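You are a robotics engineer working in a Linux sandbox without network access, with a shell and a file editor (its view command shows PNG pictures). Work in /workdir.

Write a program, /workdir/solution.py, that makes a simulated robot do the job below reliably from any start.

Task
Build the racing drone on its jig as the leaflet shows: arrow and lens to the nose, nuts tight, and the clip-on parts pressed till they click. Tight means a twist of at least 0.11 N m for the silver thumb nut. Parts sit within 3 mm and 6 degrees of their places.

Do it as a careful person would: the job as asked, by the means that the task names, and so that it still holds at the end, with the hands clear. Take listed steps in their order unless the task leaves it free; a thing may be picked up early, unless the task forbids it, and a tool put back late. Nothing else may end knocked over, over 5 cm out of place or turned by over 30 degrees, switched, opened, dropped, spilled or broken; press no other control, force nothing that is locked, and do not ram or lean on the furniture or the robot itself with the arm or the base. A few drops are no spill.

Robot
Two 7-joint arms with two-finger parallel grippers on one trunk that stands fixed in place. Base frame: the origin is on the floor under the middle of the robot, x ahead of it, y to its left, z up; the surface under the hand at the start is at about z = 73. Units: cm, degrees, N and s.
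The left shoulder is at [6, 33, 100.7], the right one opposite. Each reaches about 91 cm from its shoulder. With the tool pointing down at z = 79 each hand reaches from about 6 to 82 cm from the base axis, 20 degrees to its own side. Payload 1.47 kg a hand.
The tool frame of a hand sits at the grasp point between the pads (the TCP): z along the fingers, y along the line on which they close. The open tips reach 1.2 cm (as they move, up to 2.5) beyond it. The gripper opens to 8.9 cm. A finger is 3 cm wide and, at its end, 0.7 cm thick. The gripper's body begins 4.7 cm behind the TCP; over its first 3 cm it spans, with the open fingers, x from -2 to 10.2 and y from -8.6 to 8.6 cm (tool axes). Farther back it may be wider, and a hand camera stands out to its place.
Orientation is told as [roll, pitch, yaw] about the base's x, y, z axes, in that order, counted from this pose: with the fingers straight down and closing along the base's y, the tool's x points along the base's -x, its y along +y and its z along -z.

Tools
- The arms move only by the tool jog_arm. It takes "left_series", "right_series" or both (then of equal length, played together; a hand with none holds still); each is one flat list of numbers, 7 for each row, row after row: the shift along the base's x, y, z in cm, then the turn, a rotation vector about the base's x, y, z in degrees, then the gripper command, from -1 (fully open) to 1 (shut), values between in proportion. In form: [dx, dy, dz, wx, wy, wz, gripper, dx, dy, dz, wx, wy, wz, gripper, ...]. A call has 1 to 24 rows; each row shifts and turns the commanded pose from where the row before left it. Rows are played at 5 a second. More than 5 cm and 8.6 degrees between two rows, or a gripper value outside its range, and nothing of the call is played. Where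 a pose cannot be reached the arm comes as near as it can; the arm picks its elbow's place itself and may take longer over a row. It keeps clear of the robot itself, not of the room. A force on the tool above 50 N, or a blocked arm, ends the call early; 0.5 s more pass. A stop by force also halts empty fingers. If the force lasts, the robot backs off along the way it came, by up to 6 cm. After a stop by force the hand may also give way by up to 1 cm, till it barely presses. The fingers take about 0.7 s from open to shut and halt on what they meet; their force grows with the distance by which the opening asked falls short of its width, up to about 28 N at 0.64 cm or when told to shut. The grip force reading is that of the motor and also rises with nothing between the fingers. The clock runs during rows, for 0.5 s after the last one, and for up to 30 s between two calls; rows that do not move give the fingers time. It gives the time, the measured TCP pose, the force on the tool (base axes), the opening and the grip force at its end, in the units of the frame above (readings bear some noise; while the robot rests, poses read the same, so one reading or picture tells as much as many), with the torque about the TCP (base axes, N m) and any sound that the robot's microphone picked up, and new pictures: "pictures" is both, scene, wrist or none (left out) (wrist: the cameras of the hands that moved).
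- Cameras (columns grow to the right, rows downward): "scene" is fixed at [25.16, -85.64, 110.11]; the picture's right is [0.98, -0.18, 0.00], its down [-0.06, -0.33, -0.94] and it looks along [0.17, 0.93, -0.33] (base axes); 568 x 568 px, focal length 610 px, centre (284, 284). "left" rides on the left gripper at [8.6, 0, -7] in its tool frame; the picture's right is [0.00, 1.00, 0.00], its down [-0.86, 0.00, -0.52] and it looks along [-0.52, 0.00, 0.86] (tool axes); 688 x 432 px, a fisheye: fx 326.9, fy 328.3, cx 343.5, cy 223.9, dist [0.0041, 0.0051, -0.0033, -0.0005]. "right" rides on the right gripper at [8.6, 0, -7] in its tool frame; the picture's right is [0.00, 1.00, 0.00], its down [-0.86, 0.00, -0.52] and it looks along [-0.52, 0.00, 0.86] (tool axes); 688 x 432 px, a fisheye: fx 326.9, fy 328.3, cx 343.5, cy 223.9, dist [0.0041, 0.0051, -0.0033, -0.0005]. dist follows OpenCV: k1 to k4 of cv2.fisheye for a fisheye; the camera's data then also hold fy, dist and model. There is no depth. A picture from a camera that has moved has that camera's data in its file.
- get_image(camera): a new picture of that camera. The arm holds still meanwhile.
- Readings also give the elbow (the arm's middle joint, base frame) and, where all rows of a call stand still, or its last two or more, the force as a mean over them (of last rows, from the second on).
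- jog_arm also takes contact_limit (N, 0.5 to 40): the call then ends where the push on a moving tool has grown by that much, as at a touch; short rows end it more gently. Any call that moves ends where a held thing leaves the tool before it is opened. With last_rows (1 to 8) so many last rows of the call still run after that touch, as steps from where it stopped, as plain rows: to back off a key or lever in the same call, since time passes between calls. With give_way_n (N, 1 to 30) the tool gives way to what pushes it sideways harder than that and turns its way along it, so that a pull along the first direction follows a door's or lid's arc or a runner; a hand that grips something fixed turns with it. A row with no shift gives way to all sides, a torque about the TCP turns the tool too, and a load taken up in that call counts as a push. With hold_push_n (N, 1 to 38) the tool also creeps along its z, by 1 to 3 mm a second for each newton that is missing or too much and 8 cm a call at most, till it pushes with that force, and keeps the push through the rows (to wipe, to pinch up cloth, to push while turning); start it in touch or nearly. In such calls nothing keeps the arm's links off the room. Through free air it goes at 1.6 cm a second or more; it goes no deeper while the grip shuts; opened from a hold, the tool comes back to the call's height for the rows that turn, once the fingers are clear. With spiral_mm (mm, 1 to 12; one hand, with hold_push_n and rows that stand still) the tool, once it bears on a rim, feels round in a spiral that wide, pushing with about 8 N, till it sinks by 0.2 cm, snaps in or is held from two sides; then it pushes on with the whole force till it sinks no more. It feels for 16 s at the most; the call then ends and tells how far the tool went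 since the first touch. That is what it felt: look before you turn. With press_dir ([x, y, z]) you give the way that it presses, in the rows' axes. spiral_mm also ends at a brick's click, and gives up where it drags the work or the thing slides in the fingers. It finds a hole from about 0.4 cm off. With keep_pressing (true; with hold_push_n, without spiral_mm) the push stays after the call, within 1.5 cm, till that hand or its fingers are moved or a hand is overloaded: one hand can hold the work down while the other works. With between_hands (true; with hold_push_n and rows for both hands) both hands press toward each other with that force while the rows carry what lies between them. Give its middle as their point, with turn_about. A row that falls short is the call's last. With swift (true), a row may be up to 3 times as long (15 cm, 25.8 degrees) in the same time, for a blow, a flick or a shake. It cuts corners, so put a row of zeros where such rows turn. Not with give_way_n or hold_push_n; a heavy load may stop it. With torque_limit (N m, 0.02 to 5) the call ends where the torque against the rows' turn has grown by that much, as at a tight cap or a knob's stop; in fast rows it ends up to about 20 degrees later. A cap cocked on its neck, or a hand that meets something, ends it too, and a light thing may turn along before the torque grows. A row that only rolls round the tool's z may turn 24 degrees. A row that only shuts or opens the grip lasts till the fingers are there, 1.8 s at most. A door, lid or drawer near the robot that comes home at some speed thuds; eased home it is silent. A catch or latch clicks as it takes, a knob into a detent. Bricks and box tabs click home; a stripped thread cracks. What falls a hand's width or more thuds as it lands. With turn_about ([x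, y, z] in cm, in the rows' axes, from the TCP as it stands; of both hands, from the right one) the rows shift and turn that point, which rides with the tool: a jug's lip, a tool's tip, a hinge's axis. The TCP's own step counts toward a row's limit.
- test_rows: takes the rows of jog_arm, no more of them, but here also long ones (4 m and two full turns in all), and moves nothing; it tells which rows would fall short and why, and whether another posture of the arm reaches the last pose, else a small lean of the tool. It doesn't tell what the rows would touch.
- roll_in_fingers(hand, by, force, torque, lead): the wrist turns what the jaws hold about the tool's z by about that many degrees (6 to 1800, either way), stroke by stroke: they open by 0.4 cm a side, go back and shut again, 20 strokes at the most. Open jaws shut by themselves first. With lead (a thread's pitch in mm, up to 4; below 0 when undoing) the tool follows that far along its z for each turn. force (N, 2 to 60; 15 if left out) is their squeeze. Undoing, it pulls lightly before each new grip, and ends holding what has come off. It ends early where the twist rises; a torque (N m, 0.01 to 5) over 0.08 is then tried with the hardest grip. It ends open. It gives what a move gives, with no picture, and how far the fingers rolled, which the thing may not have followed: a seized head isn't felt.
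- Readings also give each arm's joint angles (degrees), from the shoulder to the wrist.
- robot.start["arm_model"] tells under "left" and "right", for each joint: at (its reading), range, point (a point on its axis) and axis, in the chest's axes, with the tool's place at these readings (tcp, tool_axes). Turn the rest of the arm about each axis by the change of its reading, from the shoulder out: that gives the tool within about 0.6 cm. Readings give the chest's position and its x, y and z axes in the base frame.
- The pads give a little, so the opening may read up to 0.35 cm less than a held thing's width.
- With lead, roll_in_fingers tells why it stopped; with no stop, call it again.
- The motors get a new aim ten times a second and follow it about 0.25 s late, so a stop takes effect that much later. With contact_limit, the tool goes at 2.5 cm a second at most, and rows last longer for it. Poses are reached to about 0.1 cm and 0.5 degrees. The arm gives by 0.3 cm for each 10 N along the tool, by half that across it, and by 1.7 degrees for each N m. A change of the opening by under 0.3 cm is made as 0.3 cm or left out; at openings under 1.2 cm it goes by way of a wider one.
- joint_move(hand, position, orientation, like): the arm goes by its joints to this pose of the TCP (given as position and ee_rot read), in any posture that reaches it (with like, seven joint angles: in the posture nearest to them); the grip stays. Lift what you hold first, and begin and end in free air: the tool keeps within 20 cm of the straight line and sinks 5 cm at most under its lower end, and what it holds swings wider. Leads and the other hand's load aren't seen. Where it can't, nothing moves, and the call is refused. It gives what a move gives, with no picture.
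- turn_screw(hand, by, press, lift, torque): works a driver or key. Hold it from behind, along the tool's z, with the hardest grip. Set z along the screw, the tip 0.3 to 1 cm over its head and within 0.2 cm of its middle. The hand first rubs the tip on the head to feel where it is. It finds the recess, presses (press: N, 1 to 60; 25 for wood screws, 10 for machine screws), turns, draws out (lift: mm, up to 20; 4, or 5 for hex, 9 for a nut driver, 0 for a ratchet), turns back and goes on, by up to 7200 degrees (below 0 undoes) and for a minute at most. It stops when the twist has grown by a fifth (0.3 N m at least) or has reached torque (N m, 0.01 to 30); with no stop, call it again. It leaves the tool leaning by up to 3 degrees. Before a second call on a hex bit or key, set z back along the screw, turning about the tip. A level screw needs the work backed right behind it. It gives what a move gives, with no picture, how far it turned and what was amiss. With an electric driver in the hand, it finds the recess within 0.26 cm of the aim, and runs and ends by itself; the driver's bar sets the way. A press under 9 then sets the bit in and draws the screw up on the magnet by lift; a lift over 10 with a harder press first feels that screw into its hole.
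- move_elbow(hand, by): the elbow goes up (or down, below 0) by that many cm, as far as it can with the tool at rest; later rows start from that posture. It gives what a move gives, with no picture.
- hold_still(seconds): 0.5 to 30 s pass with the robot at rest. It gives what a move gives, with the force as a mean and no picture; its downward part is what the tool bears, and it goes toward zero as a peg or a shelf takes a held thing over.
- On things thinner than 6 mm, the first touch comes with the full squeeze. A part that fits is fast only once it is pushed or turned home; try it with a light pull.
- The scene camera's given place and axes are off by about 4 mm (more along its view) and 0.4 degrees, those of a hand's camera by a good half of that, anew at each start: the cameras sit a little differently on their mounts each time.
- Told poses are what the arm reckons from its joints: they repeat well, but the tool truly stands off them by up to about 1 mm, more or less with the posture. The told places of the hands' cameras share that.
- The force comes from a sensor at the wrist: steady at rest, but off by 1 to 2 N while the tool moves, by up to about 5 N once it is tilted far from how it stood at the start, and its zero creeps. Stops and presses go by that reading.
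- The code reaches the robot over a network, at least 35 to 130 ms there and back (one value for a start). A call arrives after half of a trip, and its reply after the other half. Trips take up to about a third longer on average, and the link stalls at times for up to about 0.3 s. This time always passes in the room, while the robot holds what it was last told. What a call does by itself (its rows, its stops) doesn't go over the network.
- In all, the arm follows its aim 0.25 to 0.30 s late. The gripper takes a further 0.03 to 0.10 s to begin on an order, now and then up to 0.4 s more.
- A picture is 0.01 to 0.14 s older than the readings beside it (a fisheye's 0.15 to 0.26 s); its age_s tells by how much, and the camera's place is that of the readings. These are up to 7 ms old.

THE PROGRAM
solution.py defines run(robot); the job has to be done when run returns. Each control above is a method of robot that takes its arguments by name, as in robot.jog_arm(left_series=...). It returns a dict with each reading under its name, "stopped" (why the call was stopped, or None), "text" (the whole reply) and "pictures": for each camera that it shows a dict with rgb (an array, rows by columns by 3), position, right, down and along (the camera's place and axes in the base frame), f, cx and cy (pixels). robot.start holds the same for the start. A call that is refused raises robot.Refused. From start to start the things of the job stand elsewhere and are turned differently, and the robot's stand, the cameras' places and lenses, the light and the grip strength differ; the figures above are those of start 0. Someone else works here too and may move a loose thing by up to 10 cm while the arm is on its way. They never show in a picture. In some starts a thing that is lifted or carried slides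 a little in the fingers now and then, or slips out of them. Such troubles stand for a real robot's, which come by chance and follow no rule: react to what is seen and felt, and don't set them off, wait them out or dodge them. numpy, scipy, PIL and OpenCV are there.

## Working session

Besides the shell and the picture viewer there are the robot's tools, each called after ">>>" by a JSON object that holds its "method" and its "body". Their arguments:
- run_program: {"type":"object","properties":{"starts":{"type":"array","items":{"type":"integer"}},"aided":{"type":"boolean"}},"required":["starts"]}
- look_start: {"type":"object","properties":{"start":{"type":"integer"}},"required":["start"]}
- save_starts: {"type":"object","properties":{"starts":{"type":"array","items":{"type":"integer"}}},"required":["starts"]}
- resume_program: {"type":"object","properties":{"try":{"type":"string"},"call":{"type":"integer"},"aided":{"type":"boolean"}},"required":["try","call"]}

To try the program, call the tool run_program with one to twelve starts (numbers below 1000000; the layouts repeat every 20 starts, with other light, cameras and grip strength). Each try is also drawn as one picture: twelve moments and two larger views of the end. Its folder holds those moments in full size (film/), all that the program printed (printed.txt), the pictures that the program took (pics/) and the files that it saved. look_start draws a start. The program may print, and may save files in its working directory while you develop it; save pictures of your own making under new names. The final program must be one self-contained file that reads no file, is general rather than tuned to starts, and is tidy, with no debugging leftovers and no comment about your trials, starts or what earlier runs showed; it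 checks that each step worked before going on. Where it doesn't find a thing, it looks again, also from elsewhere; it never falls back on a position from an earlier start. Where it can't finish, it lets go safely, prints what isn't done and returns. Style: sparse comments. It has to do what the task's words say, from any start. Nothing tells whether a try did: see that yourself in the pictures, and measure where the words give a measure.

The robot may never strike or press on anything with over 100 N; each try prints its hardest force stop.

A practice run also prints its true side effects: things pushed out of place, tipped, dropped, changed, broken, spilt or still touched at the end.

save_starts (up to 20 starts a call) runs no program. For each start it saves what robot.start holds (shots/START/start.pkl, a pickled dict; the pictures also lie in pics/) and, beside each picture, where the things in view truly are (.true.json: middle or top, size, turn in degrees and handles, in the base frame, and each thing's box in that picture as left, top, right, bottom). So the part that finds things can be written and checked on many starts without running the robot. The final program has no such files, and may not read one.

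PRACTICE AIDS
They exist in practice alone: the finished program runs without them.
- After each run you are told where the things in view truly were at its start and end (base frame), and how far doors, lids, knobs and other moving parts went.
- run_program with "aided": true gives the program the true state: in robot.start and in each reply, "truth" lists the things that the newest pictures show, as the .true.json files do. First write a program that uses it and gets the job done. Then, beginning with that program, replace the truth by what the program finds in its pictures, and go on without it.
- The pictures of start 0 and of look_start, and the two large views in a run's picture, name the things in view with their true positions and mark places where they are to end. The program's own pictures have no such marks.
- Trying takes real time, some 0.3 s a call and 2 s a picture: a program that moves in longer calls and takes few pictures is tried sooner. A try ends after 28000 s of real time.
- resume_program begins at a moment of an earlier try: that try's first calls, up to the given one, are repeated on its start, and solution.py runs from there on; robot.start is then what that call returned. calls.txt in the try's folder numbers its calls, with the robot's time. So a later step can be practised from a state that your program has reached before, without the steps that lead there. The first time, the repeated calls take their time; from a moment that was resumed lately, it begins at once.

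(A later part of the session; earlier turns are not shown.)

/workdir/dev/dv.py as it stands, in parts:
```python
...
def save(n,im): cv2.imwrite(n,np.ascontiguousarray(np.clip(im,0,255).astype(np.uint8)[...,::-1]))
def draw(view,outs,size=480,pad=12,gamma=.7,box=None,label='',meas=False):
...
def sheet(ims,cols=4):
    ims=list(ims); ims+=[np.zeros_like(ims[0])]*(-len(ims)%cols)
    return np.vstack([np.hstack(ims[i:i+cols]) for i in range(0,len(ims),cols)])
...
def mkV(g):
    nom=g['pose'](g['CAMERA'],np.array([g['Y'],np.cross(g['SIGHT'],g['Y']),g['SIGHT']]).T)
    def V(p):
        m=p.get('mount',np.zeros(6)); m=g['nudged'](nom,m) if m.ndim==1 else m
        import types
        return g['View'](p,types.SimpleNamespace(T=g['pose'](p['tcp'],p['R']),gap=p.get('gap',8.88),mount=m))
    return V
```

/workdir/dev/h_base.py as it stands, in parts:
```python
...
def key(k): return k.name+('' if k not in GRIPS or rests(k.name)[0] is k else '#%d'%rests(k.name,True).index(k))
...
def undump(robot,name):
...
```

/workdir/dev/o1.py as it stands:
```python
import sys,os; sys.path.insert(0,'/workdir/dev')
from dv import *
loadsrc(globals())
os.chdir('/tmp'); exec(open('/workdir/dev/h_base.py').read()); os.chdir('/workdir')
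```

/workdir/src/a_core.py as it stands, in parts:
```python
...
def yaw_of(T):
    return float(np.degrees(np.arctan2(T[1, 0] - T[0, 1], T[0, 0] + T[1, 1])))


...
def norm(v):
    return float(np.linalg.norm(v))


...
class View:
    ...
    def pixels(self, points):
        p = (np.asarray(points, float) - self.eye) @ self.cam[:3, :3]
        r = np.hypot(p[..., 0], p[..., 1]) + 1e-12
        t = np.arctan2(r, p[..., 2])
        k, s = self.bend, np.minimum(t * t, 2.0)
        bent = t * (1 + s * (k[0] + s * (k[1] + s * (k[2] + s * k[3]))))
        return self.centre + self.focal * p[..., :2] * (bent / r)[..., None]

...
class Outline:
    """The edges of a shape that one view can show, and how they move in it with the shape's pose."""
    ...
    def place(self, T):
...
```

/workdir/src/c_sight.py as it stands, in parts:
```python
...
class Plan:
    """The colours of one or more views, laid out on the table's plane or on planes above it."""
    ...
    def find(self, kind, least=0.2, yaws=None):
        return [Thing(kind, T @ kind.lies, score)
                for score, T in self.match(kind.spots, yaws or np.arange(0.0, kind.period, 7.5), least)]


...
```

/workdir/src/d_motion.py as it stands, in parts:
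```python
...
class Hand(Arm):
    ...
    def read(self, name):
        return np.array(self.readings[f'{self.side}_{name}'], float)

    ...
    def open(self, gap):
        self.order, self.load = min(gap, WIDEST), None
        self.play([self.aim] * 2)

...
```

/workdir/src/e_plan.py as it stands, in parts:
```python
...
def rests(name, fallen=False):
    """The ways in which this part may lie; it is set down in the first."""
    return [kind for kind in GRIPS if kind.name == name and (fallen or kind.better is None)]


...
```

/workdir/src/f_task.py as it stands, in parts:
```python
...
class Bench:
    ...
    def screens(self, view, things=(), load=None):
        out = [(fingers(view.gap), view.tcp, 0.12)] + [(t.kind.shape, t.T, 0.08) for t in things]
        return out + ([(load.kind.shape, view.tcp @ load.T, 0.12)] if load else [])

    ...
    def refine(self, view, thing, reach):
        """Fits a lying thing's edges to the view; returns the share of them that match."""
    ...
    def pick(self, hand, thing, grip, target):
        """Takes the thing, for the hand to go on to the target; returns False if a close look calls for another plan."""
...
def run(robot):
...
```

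```bash
cd /workdir && cat dev/dv.py | head -70; grep -n -E 'UPSET|NOW|spot|survey|pic|truth' runs/020_start4/log.txt | sed -n '/UPSET red/,/UPSET nut/p' | cut -c1-150 | head -50
```

```text
import sys, pickle, glob, json, time
sys.path.insert(0,'/workdir/dev')
import numpy as np, cv2
np.set_printoptions(precision=3,suppress=True,linewidth=160)
def loadsrc(g,pat='abcdefgh'):
    for f in sorted(glob.glob('/workdir/src/*.py')):
        if f.split('/')[-1][0] in pat: exec(compile(open(f).read(),f,'exec'),g)
def save(n,im): cv2.imwrite(n,np.ascontiguousarray(np.clip(im,0,255).astype(np.uint8)[...,::-1]))
def draw(view,outs,size=480,pad=12,gamma=.7,box=None,label='',meas=False):
    uv=np.vstack([o.uv for o in outs]) if box is None else np.array(box,float)
    if not len(uv): uv=np.array([[200,100],[480,380.]])
    c=(uv.min(0)+uv.max(0))/2; r=(uv.max(0)-uv.min(0)).max()/2+pad; s=size/(2*r)
    M=np.array([[s,0,size/2-s*c[0]],[0,s,size/2-s*c[1]]])
    im=cv2.warpAffine(255*(np.clip(view.rgb,0,255)/255)**gamma,M,(size,size),flags=cv2.INTER_CUBIC); im=np.clip(im,0,255).astype(np.uint8)
    for k,o in enumerate(outs):
        if not len(o.uv): continue
        g,w=o.measure(2)
        for p,gg,ww,sh in zip(o.uv@M[:,:2].T+M[:,2],g,w,o.share):
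            col=((0,255,0),(0,255,255))[k%2] if ww>.3*sh and abs(gg)<1 else (255,0,255)
            cv2.circle(im,(int(round(p[0]*8)),int(round(p[1]*8))),7,col,-1,cv2.LINE_AA,3)
    for j,l in enumerate(label.split('\n')): cv2.putText(im,l,(4,16+16*j),0,.5,(0,0,0),3); cv2.putText(im,l,(4,16+16*j),0,.5,(255,255,0),1)
    return im
def sheet(ims,cols=4):
    ims=list(ims); ims+=[np.zeros_like(ims[0])]*(-len(ims)%cols)
    return np.vstack([np.hstack(ims[i:i+cols]) for i in range(0,len(ims),cols)])
def truth(start):
    T={}
    for f in sorted(glob.glob('/workdir/shots/%d/pics/*.true.json'%(start%20))):
        for x in json.load(open(f))['things']:
            if 'centre' in x: T[(x['name'],tuple(x['centre']))]=x
    return list(T.values())
def mkV(g):
    nom=g['pose'](g['CAMERA'],np.array([g['Y'],np.cross(g['SIGHT'],g['Y']),g['SIGHT']]).T)
    def V(p):
        m=p.get('mount',np.zeros(6)); m=g['nudged'](nom,m) if m.ndim==1 else m
        import types
        return g['View'](p,types.SimpleNamespace(T=g['pose'](p['tcp'],p['R']),gap=p.get('gap',8.88),mount=m))
    return V
95:# UPSET red arm [1. 0. 0.] -60.80042501975705 1.5 [36.4  -5.49 77.89]
104:74 pic 23
105:  truth red motor arm [35.0, -4.6, 74.1] yaw -3.0 tilt 90
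107:76 pic 24
108:  truth red motor arm [35.0, -4.6, 74.1] yaw -3.0 tilt 90
110:78 pic 25
111:  truth red motor arm [35.0, -4.6, 74.1] yaw -3.0 tilt 90
113:80 pic 26
114:  truth red motor arm [35.0, -4.6, 74.1] yaw -3.0 tilt 90
116:82 pic 27
117:  truth red motor arm [35.0, -4.6, 74.1] yaw -3.0 tilt 90
119:84 pic 28
120:  truth red motor arm [35.0, -4.6, 74.1] yaw -3.0 tilt 90
123:87 pic 29
124:  truth red motor arm [35.0, -4.6, 74.1] yaw -3.0 tilt 90
126:89 pic 30
127:  truth red motor arm [35.0, -4.6, 74.1] yaw -3.0 tilt 90
148:91 pic 31
149:  truth red motor arm [35.0, -4.6, 74.1] yaw -3.0 tilt 90
150:# spot red arm score 0.52 sup 0.32 [31.92 -2.85 73.01] -6.7 red arm:0.32/0.52 1:0.17/0.35 2:0.13/0.31
152:93 pic 32
153:  truth red motor arm [35.0, -4.6, 74.1] yaw -3.0 tilt 90
155:95 pic 33
156:  truth red motor arm [35.0, -4.6, 74.1] yaw -3.0 tilt 90
158:97 pic 34
159:  truth red motor arm [35.0, -4.6, 74.1] yaw -3.0 tilt 90
161:99 pic 35
162:  truth red motor arm [35.0, -4.6, 74.1] yaw -3.0 tilt 90
165:102 pic 36
166:  truth red motor arm [35.0, -4.6, 74.1] yaw -3.0 tilt 90
168:104 pic 37
169:  truth red motor arm [35.0, -4.6, 74.1] yaw -3.0 tilt 90
171:106 pic 38
172:  truth red motor arm [35.0, -4.6, 74.1] yaw -3.0 tilt 90
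174:108 pic 39
175:  truth red motor arm [35.0, -4.6, 74.1] yaw -3.0 tilt 90
177:110 pic 40
178:  truth red motor arm [35.0, -4.6, 74.1] yaw -3.0 tilt 90
180:112 pic 41
181:  truth red motor arm [35.0, -4.6, 74.1] yaw -3.0 tilt 90
203:115 pic 42
204:  truth red motor arm [35.0, -4.6, 74.1] yaw -3.0 tilt 90
205:# spot red arm score 0.52 sup 0.27 [31.94 -3.18 73.01] -7.5 red arm:0.27/0.52 1:0.21/0.36 2:0.13/0.39
208:118 pic 43
209:  truth red motor arm [35.0, -4.6, 74.1] yaw -3.0 tilt 90
210:# spot red arm#2 score 0.66 sup 0.17 [68.26 26.16 73.01] -15.0 1:0.14/0.72 2:0.17/0.66
211:# survey 18 of 19 18
213:120 pic 44
214:  truth red motor arm [35.0, -4.6, 74.1] yaw -3.0 tilt 90
215:# spot red arm score 1.01 sup 0.74 [32.82 31.39 73.  ] 81.6 red arm:0.74/1.01 1:0.26/0.49 2:0.29/0.51
```

```bash
cd /workdir && cat src/c_sight.py
```

```text
# ---------------------------------------------------------------- finding things

CHROMA = np.array([[2, -1, -1], [0, 3 ** 0.5, -3 ** 0.5]], np.float32).T / 6 ** 0.5
TABLE_TINT = np.array([0.094, 0.092], np.float32)
HUES = {'red': (5, 15), 'orange': (35, 8), 'yellow': (53, 7), 'golden': (48, 18), 'green': (125, 40),
        'blue': (-138, 26), 'purple': (-80, 22)}


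def ramp(x, low, high):
    return np.clip((x - low) / (high - low), 0, 1)


def blurred(image, sigma):
    return cv2.GaussianBlur(image, (0, 0), sigma)


def unhidden(view):
    """The pixels that show neither the hand nor the lens's rim."""
    mask = np.zeros(view.rgb.shape[:2], np.uint8)
    cv2.circle(mask, tuple(int(c) for c in view.centre), 315, 1, -1)
    mask[395:] = 0
    for _, _, corners in fingers(view.gap).solids:
        hull = cv2.convexHull(np.int32(view.pixels(carry(view.tcp, corners))))
        cv2.fillConvexPoly(mask, hull, 0)
    return cv2.erode(mask, np.ones((15, 15), np.uint8)).astype(np.float32)


def colour_maps(view, level):
    """For each named colour, how much each pixel looks like it, judged against the table around it."""
    seen = unhidden(view)
    image = np.dstack([view.logs.mean(-1), view.logs @ CHROMA])
    small = cv2.resize(image, None, fx=0.25, fy=0.25, interpolation=cv2.INTER_AREA)
    uv = np.dstack(np.meshgrid(np.arange(small.shape[1]), np.arange(small.shape[0]))) * 4 + 1.5
    rays = view.rays(uv)
    ground = view.eye + rays * ((level - view.eye[2]) / np.minimum(rays[..., 2:], -0.01))
    usable = (sample(seen, uv) > 0.9) & (np.abs(ground[..., :2] - [55, 5]) < [35, 62]).all(-1)
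    usable = usable if usable.sum() > 300 else sample(seen, uv) > 0.9
    values = small[usable]
    values = values[values[:, 0] > np.percentile(values[:, 0], 85) - 0.5]
    votes = values[::len(values) // 300 + 1]
    alike = (np.abs(votes[:, None, 1:] - votes[:, 1:]).max(-1) < 0.025).sum(1)
    common = votes[alike > 0.2 * alike.max()]
    warmth = common[:, 1:] @ TABLE_TINT
    table = np.median(common[warmth > np.percentile(warmth, 85) - 0.002], 0)
    local = np.broadcast_to(table, small.shape)
    for tolerance in ([0.45, 0.028, 0.028], [0.15, 0.025, 0.025]):
        weight = (usable & (np.abs(small - local) < tolerance).all(-1)).astype(np.float32)
        local = (blurred(small * weight[..., None], 12) + 0.01 * table) / (blurred(weight, 12) + 0.01)[..., None]
    image = image - cv2.resize(local, image.shape[1::-1])
    light, tint = image[..., 0], image[..., 1:] + TABLE_TINT
    strength, hue = np.linalg.norm(tint, axis=-1), np.degrees(np.arctan2(tint[..., 1], tint[..., 0]))
    maps = {name: ramp(strength, 0.17, 0.3) * ramp(np.abs(wrap(hue - mid)), width + 10, width)
            for name, (mid, width) in HUES.items()}
    smooth = blurred(image[..., 1:], 1.0)
    plain = ramp(np.linalg.norm(smooth, axis=-1), 0.11, 0.06)
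    maps.update(dark=ramp(light, -0.5, -0.85) * ramp(strength, 0.45, 0.25), light=ramp(light, -0.5, -0.1),
                plain=plain * ramp(light, -0.9, -0.6), bare=plain * ramp(np.abs(light), 0.3, 0.18),
                pale=ramp(smooth @ TABLE_TINT / (TABLE_TINT @ TABLE_TINT), -0.15, -0.55) * ramp(light, -0.8, -0.5)
                * ramp(strength, 0.3, 0.2), level=light, seen=seen)
    return {name: np.float16(m * seen) for name, m in maps.items()}


class Plan:
    """The colours of one or more views, laid out on the table's plane or on planes above it."""

    def __init__(self, views, level, middle, reach, cell):
        for view in views:
            view.maps = view.maps or colour_maps(view, level)
        self.views, self.level, self.cell = views, level, cell
        steps = np.arange(-int(reach / cell), int(reach / cell) + 1) * cell
        self.xy = np.stack(np.meshgrid(steps, steps, indexing='ij'), -1) + middle[:2]
        self.sources, self.layers = {}, {}

    def source(self, z):
        if z not in self.sources:
            points = np.dstack([self.xy, np.full(self.xy.shape[:2], self.level + z)])
            uvs = [view.pixels(points).astype(np.float32) for view in self.views]
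            weights = np.ones((1, 1, 1), np.float32)
            if len(uvs) > 1:
                weights = np.float32([sample(np.float32(view.maps['seen']), uv)
                                      * unit(view.eye - points)[..., 2] ** 12 for view, uv in zip(self.views, uvs)])
                weights /= weights.sum(0) + 1e-4
            self.sources[z] = list(zip(self.views, uvs, weights))
        return self.sources[z]

    def layer(self, colour, z=0.0):
        if (colour, z) not in self.layers:
            if colour[0] == '-':
                out = self.layer('seen', z) - self.layer(colour[1:], z)
            elif colour == 'odd':
                out = np.maximum(self.layer('-plain', z), self.layer('pale', z))
            elif colour in ('pit', 'crease'):
                width, low, high = (0.9, 0.1, 0.45) if colour == 'pit' else (3.0, 0.05, 0.3)
                light = self.layer('level', z)
                depth = ndimage.grey_closing(light, int(width / self.cell) | 1) - light
                out = ramp(ndimage.maximum_filter(depth, int(0.2 / self.cell) | 1), low, high)
            else:
                out = sum(w * cv2.remap(np.float32(view.maps[colour]), uv, None, cv2.INTER_LINEAR)
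                          for view, uv, w in self.source(z))
            self.layers[colour, z] = out
        return self.layers[colour, z]

    def match(self, spots, yaws, least):
        """The (score, pose) of each place where these spots show their colours."""
        pad = int(max(np.linalg.norm(points[:, :2], axis=1).max() for _, points in spots) / self.cell) + 2
        n = len(self.xy) - 2 * pad
        best, angles = np.zeros((2, n, n), np.float32)
        for yaw in yaws:
            score = np.ones((n, n), np.float32)
            for colour, points in spots:
                total = np.zeros((n, n), np.float32)
                cells = np.rint(carry(pose(turn=yaw), points)[:, :2] / self.cell).astype(int) + pad
                for (i, j), z in zip(cells, points[:, 2]):
                    total += self.layer(colour, z)[i:i + n, j:j + n]
                score *= total / len(points)
            angles[score > best] = yaw
            best = np.maximum(best, score)
        xy, found = self.xy[pad:-pad, pad:-pad], []
        best += 0.02 * blurred(best, 1.5)
        while best.max() > least and len(found) < 15:
            cell = np.unravel_index(best.argmax(), best.shape)
            found.append((float(best[cell]), pose([*xy[cell], self.level], float(angles[cell]))))
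            best[np.linalg.norm(xy - xy[cell], axis=-1) < 1.6] = 0
        return found

    def find(self, kind, least=0.2, yaws=None):
        return [Thing(kind, T @ kind.lies, score)
                for score, T in self.match(kind.spots, yaws or np.arange(0.0, kind.period, 7.5), least)]


class Thing:
    def __init__(self, kind, T, score=1.0):
        self.kind, self.T, self.score = kind, T, score
        self.view = self.home = None

    @property
    def cloud(self):
        return carry(self.T, self.kind.shape.cloud)

    @property
    def lying(self):
        return self.T @ inv(self.kind.lies)

    @property
    def middle(self):
        return self.cloud.mean(0)

    @property
    def place(self):
        return self.lying[:3, 3]


def sightings(views, level, kinds):
    """Each thing that the views suggest, the likeliest first."""
    found = []
    for view in views:
        height = view.eye[2] - level
        plan = Plan([view], level, view.eye, height, 0.2)
        for thing in (thing for kind in kinds for thing in plan.find(kind)):
            thing.score *= 1 - 0.25 * norm(thing.place[:2] - view.eye[:2]) / height
            thing.view = view
            found.append(thing)
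    return sorted(found, key=lambda thing: -thing.score)


class Table:
    """Where the table is bare, and where the leaflet stands, from views of all of it."""

    def __init__(self, views, level, jig):
        self.level = level
        self.update(views)
        labels, _ = ndimage.label(ndimage.binary_opening(self.bare, iterations=3))
        top = labels == 1 + np.argmax(np.bincount(labels.ravel(), minlength=2)[1:])
        self.rim = cv2.convexHull(np.float32(self.xy[top]))[:, 0]
        self.leaflet = self.find_leaflet(Plan(views, level, carry(jig, [-22, 0, 0]), 45, 0.25), jig)

    def update(self, views):
        plan = Plan(views, self.level, np.array([58.0, 4.0]), 76, 0.4)
        self.xy, self.cell, self.bare = plan.xy, plan.cell, plan.layer('plain') > 0.5

    def vacate(self, thing):
        self.bare |= ndimage.binary_dilation(self.footprint([thing]), iterations=4)

    def space(self, things):
        """How far each cell is from the table's rim and from all that lies on it."""
        free = self.bare & self.within(self.xy, 1.0) & ~self.footprint(things)
        return ndimage.distance_transform_edt(free) * self.cell

    def find_leaflet(self, plan, jig):
        """Finds the shadow along the leaflet's foot, and takes the leaflet as a wedge that leans back from it."""
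        along = np.arange(-20.5, 21, 1.0)
        spots = [('crease', dots([0], along, 0)), ('plain', dots([1.5, 2.5], along[::2], 0)),
                 ('-crease', dots([0], [-23.5, -22.5, 22.5, 23.5], 0)), ('-bare', dots([-3, -5, -7], along[::2], 0))]
        found = [T for _, T in plan.match(spots, yaw_of(jig) + np.arange(-30, 30.1, 1.0), 0.05)
                 if carry(inv(jig), T[:3, 3])[0] < -13]
        foot, half = (found[0], 22.5) if found else (jig @ pose((-19, 0, 0)), 35)
        return Shape().block([[0.3, -1], [0.3, 0], [-13.5, 29], [-45, 29], [-45, -1]], -half, half,
                             foot @ pose(turn=rot(X * 90)))

    def within(self, xy, margin):
        sides = unit(np.roll(self.rim, -1, 0) - self.rim)
        inward = np.c_[-sides[:, 1], sides[:, 0]]
        return (xy @ inward.T - (self.rim * inward).sum(1) > margin).all(-1)

    def cells(self, points):
        return np.clip(np.rint((points[..., :2] - self.xy[0, 0]) / self.cell), 0, len(self.xy) - 1).astype(np.int32)

    def footprint(self, things):
        mask = np.zeros(self.bare.shape, np.uint8)
        for thing in things:
            for _, _, corners in thing.kind.shape.solids:
                cv2.fillConvexPoly(mask, cv2.convexHull(self.cells(carry(thing.T, corners))[:, ::-1].copy()), 1)
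        return mask > 0

    def sort_out(self, found, wanted, taken):
        """Picks the wanted number of each kind, none of them on top of another."""
        things, mask = [], self.footprint(taken)
        for thing in found:
            if sum(t.kind.name == thing.kind.name for t in things) >= wanted[thing.kind.name]:
                continue
            core = carry(thing.lying, thing.kind.spots[0][1])
            if (self.within(thing.place[:2], 0.5) and self.leaflet.clearance(thing.place[None])[0] > 0.5
                    and mask[tuple(self.cells(core).T)].mean() < 0.2):
                things.append(thing)
                mask |= ndimage.binary_dilation(self.footprint([thing]), iterations=2)
        return things
```

```bash
cd /workdir && cat > dev/v20.py <<'EOF'
exec(open('/workdir/dev/o1.py').read())
V=mkV(globals())
def crop(p,c,r,size=300,label=''):
    v=V(p); uv=v.pixels(np.array(c,float)[None]+np.array([[r,0,0],[-r,0,0],[0,r,0],[0,-r,0]]))
    return draw(v,[],size=size,pad=0,box=uv,label=label)
def near(run,c,n,r,lo=0,hi=999):
    P=pickle.load(open('runs/%s/pics.pkl'%run,'rb')); out=[]
    for i,p in enumerate(P):
        if not lo<=i<=hi: continue
        v=V(p); d=norm(v.eye-c); uv=v.pixels(np.array([c],float))[0]
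        if 60<uv[0]<630 and 30<uv[1]<380: out.append((d,i))
    out.sort(); pick=[]
    for d,i in out:
        if all(norm(V(P[i]).eye-V(P[j]).eye)>3 for j in pick): pick.append(i)
    return [crop(P[i],c,r,label='%s %d'%(run[4:],i)) for i in pick[:n]]
if __name__=='__main__':
    ims=near('020_start4',[35,-4.6,74.1],4,7.5,23,60)
    save('view/a.png',sheet(ims,4))
EOF
python dev/v20.py; grep -n -E 'UPSET|NOW' runs/020_start*/log.txt | wc -l; for s in 0 2 4 16; do awk '/ pic /{p=$3} /UPSET/{print FILENAME,p,$0}' runs/020_start$s/log.txt | cut -c6-90; done
```

```text
80
020_start0/log.txt 22 # UPSET red arm [1. 0. 0.] -53.43376647679583 1.5 [50.55 38.68 
020_start0/log.txt 42 # UPSET camera pod [0. 1. 0.] 56 1.0 [31.74  4.92 76.88]
020_start0/log.txt 54 # UPSET nut [1. 0. 0.] 42.74939010814286 7.80115787235911 [33.6
020_start0/log.txt 74 # UPSET blue arm [1. 0. 0.] -52.816682874161216 5 [38.28 -2.97 
020_start0/log.txt 85 # UPSET deck [0. 1. 0.] 56 1.0 [50.49 -1.6  79.  ]
020_start2/log.txt 22 # UPSET red arm [1. 0. 0.] 52.11640724736054 1.5 [ 50.83 -23.59
020_start2/log.txt 33 # UPSET nut [0. 1. 0.] 45.923842772715474 4.427542792329237 [31
020_start2/log.txt 51 # UPSET camera pod [0. 1. 0.] 56 1.0 [28.63 -8.   76.87]
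020_start2/log.txt 74 # UPSET nut [1. 0. 0.] 55.25563020019682 2.5453840078686465 [31
020_start2/log.txt 98 # UPSET blue arm [1. 0. 0.] -21.603935202647534 5 [25.95  9.88 
020_start2/log.txt 122 # UPSET deck [0. 1. 0.] 56 1.0 [ 36.4  -16.31  79.  ]
020_start4/log.txt 22 # UPSET red arm [1. 0. 0.] -60.80042501975705 1.5 [36.4  -5.49 
020_start4/log.txt 46 # UPSET nut [0. 1. 0.] 41.21114737119367 2.323182963435375 [36.
020_start4/log.txt 153 # UPSET nut [1. 0. 0.] 39.291552576695075 5.755630044214971 [3
020_start4/log.txt 262 # UPSET deck [0. 1. 0.] 56 1.0 [47.29 -1.6  79.02]
020_start16/log.txt 31 # UPSET red arm [1. 0. 0.] 54.489484514154206 1.5 [25.86 -4.5 
020_start16/log.txt 52 # UPSET nut [0. 1. 0.] 36.44404527296316 1.7989486759343134 [4
020_start16/log.txt 75     T2=min(opts,key=lambda o:o[:2])[2]; say('UPSET',name,axis,
020_start16/log.txt 97 # UPSET nut [1. 0. 0.] 38.91241839972365 5.130052284720844 [41
020_start16/log.txt 146 # UPSET deck [0. 1. 0.] 56 1.0 [24.89  1.6  79.04]
```

View /workdir/view/a.png

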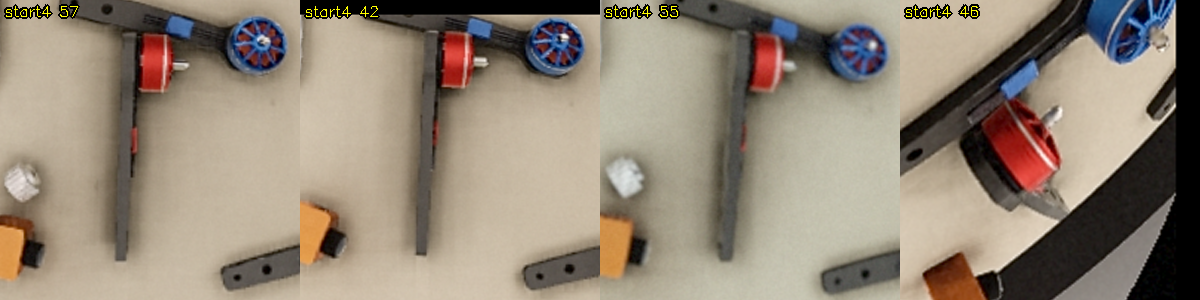

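```bash
cd /workdir && cat > dev/v21.py <<'EOF'
exec(open('/workdir/dev/v20.py').read().split("if __name__")[0])
P=pickle.load(open('runs/020_start4/pics.pkl','rb')); b=undump(None,'runs/020_start4/s0.pkl')
ims=[]
for k in rests('red arm',True):
    print(key(k),k.lies[:3].round(2).tolist(),k.radius,[len(s[1]) for s in k.spots])
for i in (42,57):
    v=V(P[i]); plan=Plan([v],b.level,np.array([35,-4.6]),18,0.12)
    for k in rests('red arm',True)[1:]:
        f=plan.find(k,0.2); print(i,key(k),[(round(t.score,2),t.place[:2].round(1),round(yaw_of(t.lying))) for t in f[:4]])
        t=f[0]; s=b.refine(v,t,0.8); print(s)
        ims.append(draw(v,[Outline(v,k.shape,t.T,b.screens(v),400)],size=400))
save('view/a.png',sheet(ims,4))
EOF
python dev/v21.py; grep -n "def settled" -A22 src/a_core.py
```

```text
red arm [[1.0, 0.0, 0.0, 0.0], [0.0, 1.0, 0.0, 0.0], [0.0, 0.0, 1.0, 0.0]] 8.905372953643484 [9, 12, 11]
red arm#1 [[0.01, -0.07, 1.0, -1.5], [-1.0, -0.08, 0.0, 7.43], [0.08, -0.99, -0.07, 0.86]] 9.993429745703608 [36, 30]
red arm#2 [[0.01, 0.07, 1.0, -1.5], [1.0, -0.08, 0.0, -7.43], [0.08, 0.99, -0.07, 0.86]] 9.993429745703608 [36, 30]
42 red arm#1 [(0.83, array([30.7,  2. ]), -45), (0.81, array([39.9, -4.5]), 68), (0.76, array([38.6, -3.5]), 75), (0.73, array([40.2, -9. ]), 75)]
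0.06718353049286808
42 red arm#2 [(0.81, array([38.6, -4.5]), -90), (0.78, array([30.7,  2. ]), 180), (0.77, array([40.3, -4.7]), -90), (0.69, array([ 30. , -10.7]), 15)]
0.6476429878856003
57 red arm#1 [(0.9, array([41. , -3.6]), 75), (0.89, array([40.8, -9.3]), -22), (0.85, array([30.,  2.]), -105), (0.79, array([39.7, -4.6]), 68)]
0.19236476004674052
57 red arm#2 [(0.89, array([39.8, -9.4]), 172), (0.89, array([40.5, -4.6]), -90), (0.81, array([38.7, -4.5]), -90), (0.77, array([40.5, -6.3]), -105)]
0.28337625715374226
227:    def settled(self, down):
228-        """The way down, and the origin's height, once the shape has come to rest after falling on this side."""
229-        middle = np.average([s[2].mean(0) for s in self.solids], 0, [ConvexHull(s[2]).volume for s in self.solids])
230-        planes = ConvexHull(self.corners).equations
231-        for _ in range(12):
232-            plane = planes[np.argmin(planes[:, :3] @ down / (planes @ np.r_[middle, 1]))]
233-            down = plane[:3]
234-        return down, -plane[3]
235-
236-    def clearance(self, points):
237-        """About how far each point is from the solids; below 0 inside them."""
238-        out = np.full(len(points), 99.0)
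239-        for normals, limits, _ in self.solids:
240-            out = np.minimum(out, (points @ normals.T - limits).max(1))
241-        return out
242-
243-
244-# ---------------------------------------------------------------- pictures
245-
246-# What sets a body off from its surroundings, as weights on log R, G, B.
247-CONTRASTS = {
248-    'dark': (-0.33, -0.34, -0.33), 'bright': (0.33, 0.34, 0.33), 'any': (0.33, 0.34, 0.33),
249-    'orange': (1.0, -0.3, -0.7), 'yellow': (0.5, 0.5, -1.0), 'green': (-0.5, 1.0, -0.5),
```

```bash
cd /workdir && cat > dev/v22.py <<'EOF'
exec(open('/workdir/dev/v20.py').read().split("if __name__")[0])
ims=near('020_start0',[30.4,-2.5,73.6],4,1.8,55,73)+near('020_start2',[29.7,-9,73.8],4,1.8,34,50)+near('020_start2',[31.4,5.9,73.8],4,1.8,75,98)+near('020_start2',[30.7,-8,74.2],4,3,52,74)
print(len(ims))
save('view/a.png',sheet(ims,4))
EOF
python dev/v22.py
```

```text
16
```

View /workdir/view/a.png

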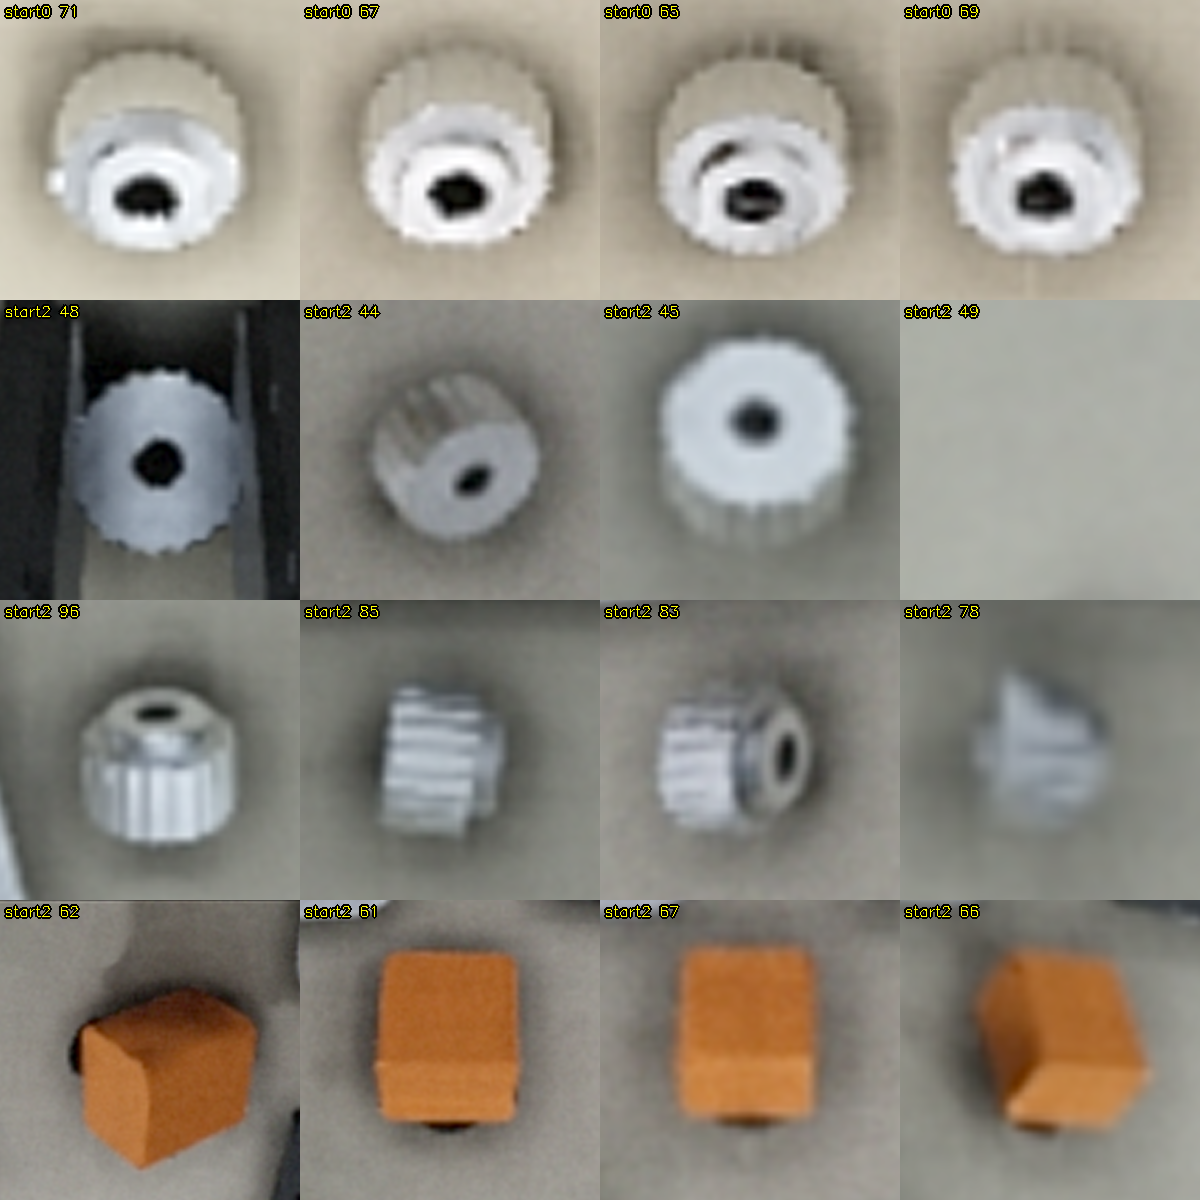

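```bash
cd /workdir && grep -B14 -m1 CRASH runs/020_start0/log.txt | cut -c1-200; sed -n 250,412p src/a_core.py
```

```text
90 left joint_move {} -> [46.27 42.79 87.05] [ -0.2  14.9 179.8] F[0.  0.1 0.1] M[0.   0.02 0.  ] gap 8.88 
91 pic 31
# spot red arm score 1.01 sup 0.91 [52.77 42.71 72.98] -79.5 red arm:0.91/1.01 1:0.34/0.49 2:0.32/0.50
# NOW red arm True
92 left jog_arm {'left_series': 2} -> [46.3  42.78 88.58] [ -0.2  14.9 179.8] F[0.1 0.1 0. ] M[0.   0.02 0.  ] gap 8.88 
93 left joint_move {} -> [51.7  -0.32 88.21] [ 0.2 -0.1 89.7] F[-0.2  0.3  0. ] M[-0.04 -0.03 -0.01] gap 8.88 
94 pic 32
# spot nut score 1.00 sup 0.93 [51.69 -0.39 72.98] 0.2
95 left jog_arm {'left_series': 5} -> [51.7  -0.36 79.74] [ 0.2  0.1 89.9] F[0.2 0.  0.1] M[0.   0.03 0.  ] gap 2.76 
96 left jog_arm {'left_series': 14, 'contact_limit': 3} -> [51.67 -0.38 75.47] [ 0.2  0.  89.9] F[-0.2  0.5  0.5] M[-0.07  0.    0.  ] gap 2.76 stopped in row 13 (left hand): TOUCH
# touch -0.02 [-0.01  0.02  0.02 -0.2  -0.    0.31]
97 left jog_arm {'left_series': 2} -> [51.65 -0.3  75.99] [ 0.2  0.1 89.9] F[ 0.2  0.1 -0.1] M[-0.02  0.04  0.  ] gap 2.76 
98 left jog_arm {'left_series': 2} -> [51.66 -0.31 76.  ] [ 0.2  0.1 89.9] F[0.1 0.  0. ] M[-0.01  0.02 -0.01] gap 0.00 
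# grip gap 0.00 [ 0.05 -0.08  0.05  0.1  -0.2   0.31]
# CRASH Traceback (most recent call last):
    'red': (1.0, -0.7, -0.3), 'blue': (-1.0, 0.0, 1.0), 'purple': (0.4, -1.0, 0.6), 'grey': (-3.0, 0.0, 3.0),
    'teal': (-1.0, 0.4, 0.2),
}
TONES = list(CONTRASTS)
WEIGHTS = np.array(list(CONTRASTS.values()), np.float32)


def sample(image, uv):
    flat = np.ascontiguousarray(uv, np.float32).reshape(-1, 2)
    count = len(flat)
    flat = np.pad(flat, ((0, -count % 512), (0, 0))).reshape(-1, 512, 2)
    out = cv2.remap(image, flat, None, cv2.INTER_LINEAR, borderMode=cv2.BORDER_REPLICATE)
    return out.reshape((-1,) + image.shape[2:])[:count].reshape(uv.shape[:-1] + image.shape[2:])


class View:
    """A hand camera's picture, with the tool's pose and the opening when it was taken."""

    def __init__(self, picture, hand):
        self.rgb = np.asarray(picture['rgb'], np.float32)
        self.focal = np.array([picture['f'], picture['fy']], float)
        self.centre = np.array([picture['cx'], picture['cy']], float)
        self.bend = np.asarray(picture['dist'], float)
        self.hand, self.tcp, self.gap, self.maps = hand, hand.T, hand.gap, None
        self.logs = np.log(cv2.GaussianBlur(self.rgb, (0, 0), 0.6) + 14)

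    @property
    def cam(self):
        return self.tcp @ self.hand.mount

    @property
    def eye(self):
        return self.cam[:3, 3]

    def pixels(self, points):
        p = (np.asarray(points, float) - self.eye) @ self.cam[:3, :3]
        r = np.hypot(p[..., 0], p[..., 1]) + 1e-12
        t = np.arctan2(r, p[..., 2])
        k, s = self.bend, np.minimum(t * t, 2.0)
        bent = t * (1 + s * (k[0] + s * (k[1] + s * (k[2] + s * k[3]))))
        return self.centre + self.focal * p[..., :2] * (bent / r)[..., None]

    def rays(self, uv):
        q = (np.asarray(uv, float) - self.centre) / self.focal
        bent = np.linalg.norm(q, axis=-1) + 1e-12
        k, t = self.bend, bent
        for _ in range(4):
            s = t * t
            t = bent / (1 + s * (k[0] + s * (k[1] + s * (k[2] + s * k[3]))))
        return np.concatenate([q * (np.sin(t) / bent)[..., None], np.cos(t)[..., None]], -1) @ self.cam[:3, :3].T

    def shows(self, uv, border=4):
        h, w = self.rgb.shape[:2]
        return ((uv > border) & (uv < [w - 1 - border, h - 1 - border])).all(-1) & (
            np.linalg.norm(uv - self.centre, axis=-1) < 325)

    def colours(self, points):
        return sample(self.rgb, self.pixels(points))


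class Outline:
    """The edges of a shape that one view can show, and how they move in it with the shape's pose."""

    def __init__(self, view, shape, T, screens=(), most=700):
        self.view, self.T = view, T
        e = shape.edges
        eye = carry(inv(T), view.eye)
        sight = unit(eye - e[:, :3])
        f1, f2 = (sight * e[:, 6:9]).sum(1), (sight * e[:, 9:12]).sum(1)
        e = e[np.choose(e[:, 13].astype(int), [f1 * f2 < 0, (f1 > 0.15) & (f2 > 0.25), f1 > 0.2])]
        e = e[view.shows(view.pixels(carry(T, e[:, :3])))]
        e = e[~shape.hides(e[:, :3], eye)]
        for screen, where, grow in screens:
            local = inv(where)
            e = e[~screen.hides(carry(local @ T, e[:, :3]), carry(local, view.eye), grow)]
        if len(e) > most:
            e = e[np.linspace(0, len(e) - 1, most).astype(int)]
        self.points, self.tone, self.share = e[:, :3], e[:, 12].astype(int), e[:, 14]
        self.tangent = e[:, 3:6]
        self.outward = np.where(e[:, 13:14] == 2, e[:, 9:12], e[:, 6:9] + e[:, 9:12])
        self.place(T)

    def place(self, T):
        self.T = T
        self.uv = self.view.pixels(carry(T, self.points))
        step = np.stack([self.view.pixels(carry(T, self.points + 0.01 * a)) - self.uv for a in (X, Y, Z)], -1) / 0.01
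        along = unit(np.einsum('nij,nj->ni', step, self.tangent))
        self.normal = np.c_[along[:, 1], -along[:, 0]]
        self.normal *= np.sign(np.einsum('ni,nij,nj->n', self.normal, step, self.outward) + 1e-9)[:, None]
        self.motion = np.concatenate([step, np.radians(np.cross(self.points[:, None], step))], -1)
        self.slope = np.einsum('ni,nij->nj', self.normal, self.motion)

    def contrast(self, uv, width):
        step = self.normal * width
        d = ((sample(self.view.logs, uv - step) - sample(self.view.logs, uv + step)) * WEIGHTS[self.tone]).sum(-1)
        return np.where(self.tone == TONES.index('any'), np.abs(d), d)

    def scores(self, nudges, width):
        """How well the edges match the picture after each of these small changes of pose."""
        pick = np.einsum('nij,kj->kni', self.motion, nudges) + self.uv
        return (np.tanh(np.maximum(self.contrast(pick, width), -0.1) / 0.45) * self.share).sum(1)

    def measure(self, reach):
        """How far outside each model edge the picture's edge lies (pixels), and how much that counts."""
        steps = np.arange(-reach, reach + 0.01, 0.5)
        c = self.contrast(self.uv + steps[:, None, None] * self.normal, 1.0)
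        peak = np.zeros_like(c, bool)
        peak[1:-1] = (c[1:-1] >= c[:-2]) & (c[1:-1] > c[2:])
        worth = np.where(peak, c, 0) * np.exp(-0.5 * (steps[:, None] / (0.7 * reach)) ** 2)
        best = worth.argmax(0)
        every = np.arange(len(best))
        strength = np.where(worth[best, every] > 0, c[best, every], 0)
        near = np.arange(-2, 2.01, 0.5)
        rgb = sample(self.view.rgb, self.uv + (steps[best] + near[:, None])[..., None] * self.normal)
        change = rgb[-2:].mean(0) - rgb[:2].mean(0)
        rise = np.maximum((np.diff(rgb, axis=0) * change).sum(-1), 0) ** 2
        fine = (rise * (near[1:, None] - 0.25)).sum(0) / (rise.sum(0) + 1e-9)
        return steps[best] + fine, np.clip((strength - 0.05) / 0.25, 0, 1) * self.share


def search(outlines, spans, width):
    """The best change of pose on a grid; spans holds (reach, step) for each of its six numbers."""
    axes = [np.arange(-round(r / s), round(r / s) + 1) * s if r else [0.0] for r, s in spans]
    grid = np.stack(np.meshgrid(*axes, indexing='ij'), -1).reshape(-1, 6)
    total = np.concatenate([sum(o.scores(part, width) for o in outlines)
                            for part in np.array_split(grid, len(grid) // 1500 + 1)])
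    reach = np.array([r or 1.0 for r, _ in spans])
    return grid[(total * (1 - 0.03 * ((grid / reach) ** 2).sum(1))).argmax()]


def flat(reach, turn):
    return [reach, reach, 0, 0, 0, turn]


class Fit:
    """The pose at which a shape's edges match the views, near a guess that is good to about sigma."""

    def __init__(self, shape, views, guess, sigma, screens=lambda view: (), start=None, reaches=(4, 3, 2.5, 2, 2, 2)):
        T = guess if start is None else start
        weight = np.r_[1 / np.asarray(sigma, float) ** 2, 1 / 0.3 ** 2]
        swell = 0.0
        self.T, self.support, self.count, self.cov = T, 0.0, 0, np.diag(np.square(sigma))
        for turn, reach in enumerate(reaches):
            if turn % 3 == 0:
                self.outlines = [o for o in (Outline(v, shape, T, screens(v)) for v in views) if len(o.points)]
                if not self.outlines:
                    return
            for o in self.outlines:
                o.place(T)
            gaps, worth = np.hstack([o.measure(reach) for o in self.outlines])
            A = np.vstack([np.c_[o.slope, o.tone != TONES.index('any')] for o in self.outlines])
            prior = np.r_[offset(T, guess), 0]
            d = np.r_[np.zeros(6), swell]
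            for _ in range(5):
                w = worth / (1 + ((gaps - A @ d) / (0.3 * reach)) ** 2) ** 2 * 0.6
                H = A.T @ (A * w[:, None]) + np.diag(weight)
                d = np.linalg.solve(H, A.T @ (w * gaps) + weight * prior)
            T, swell = nudged(T, d), d[6]
        share = np.hstack([o.share for o in self.outlines])
        self.T, self.count, self.swell = T, float(share.sum()), swell
        self.misses, self.worth = gaps - A @ d, worth
        self.support = float((np.minimum(2 * worth, share) * (np.abs(self.misses) < 1.0)).sum() / self.count)
        self.cov = np.linalg.inv(H)[:6, :6]
```

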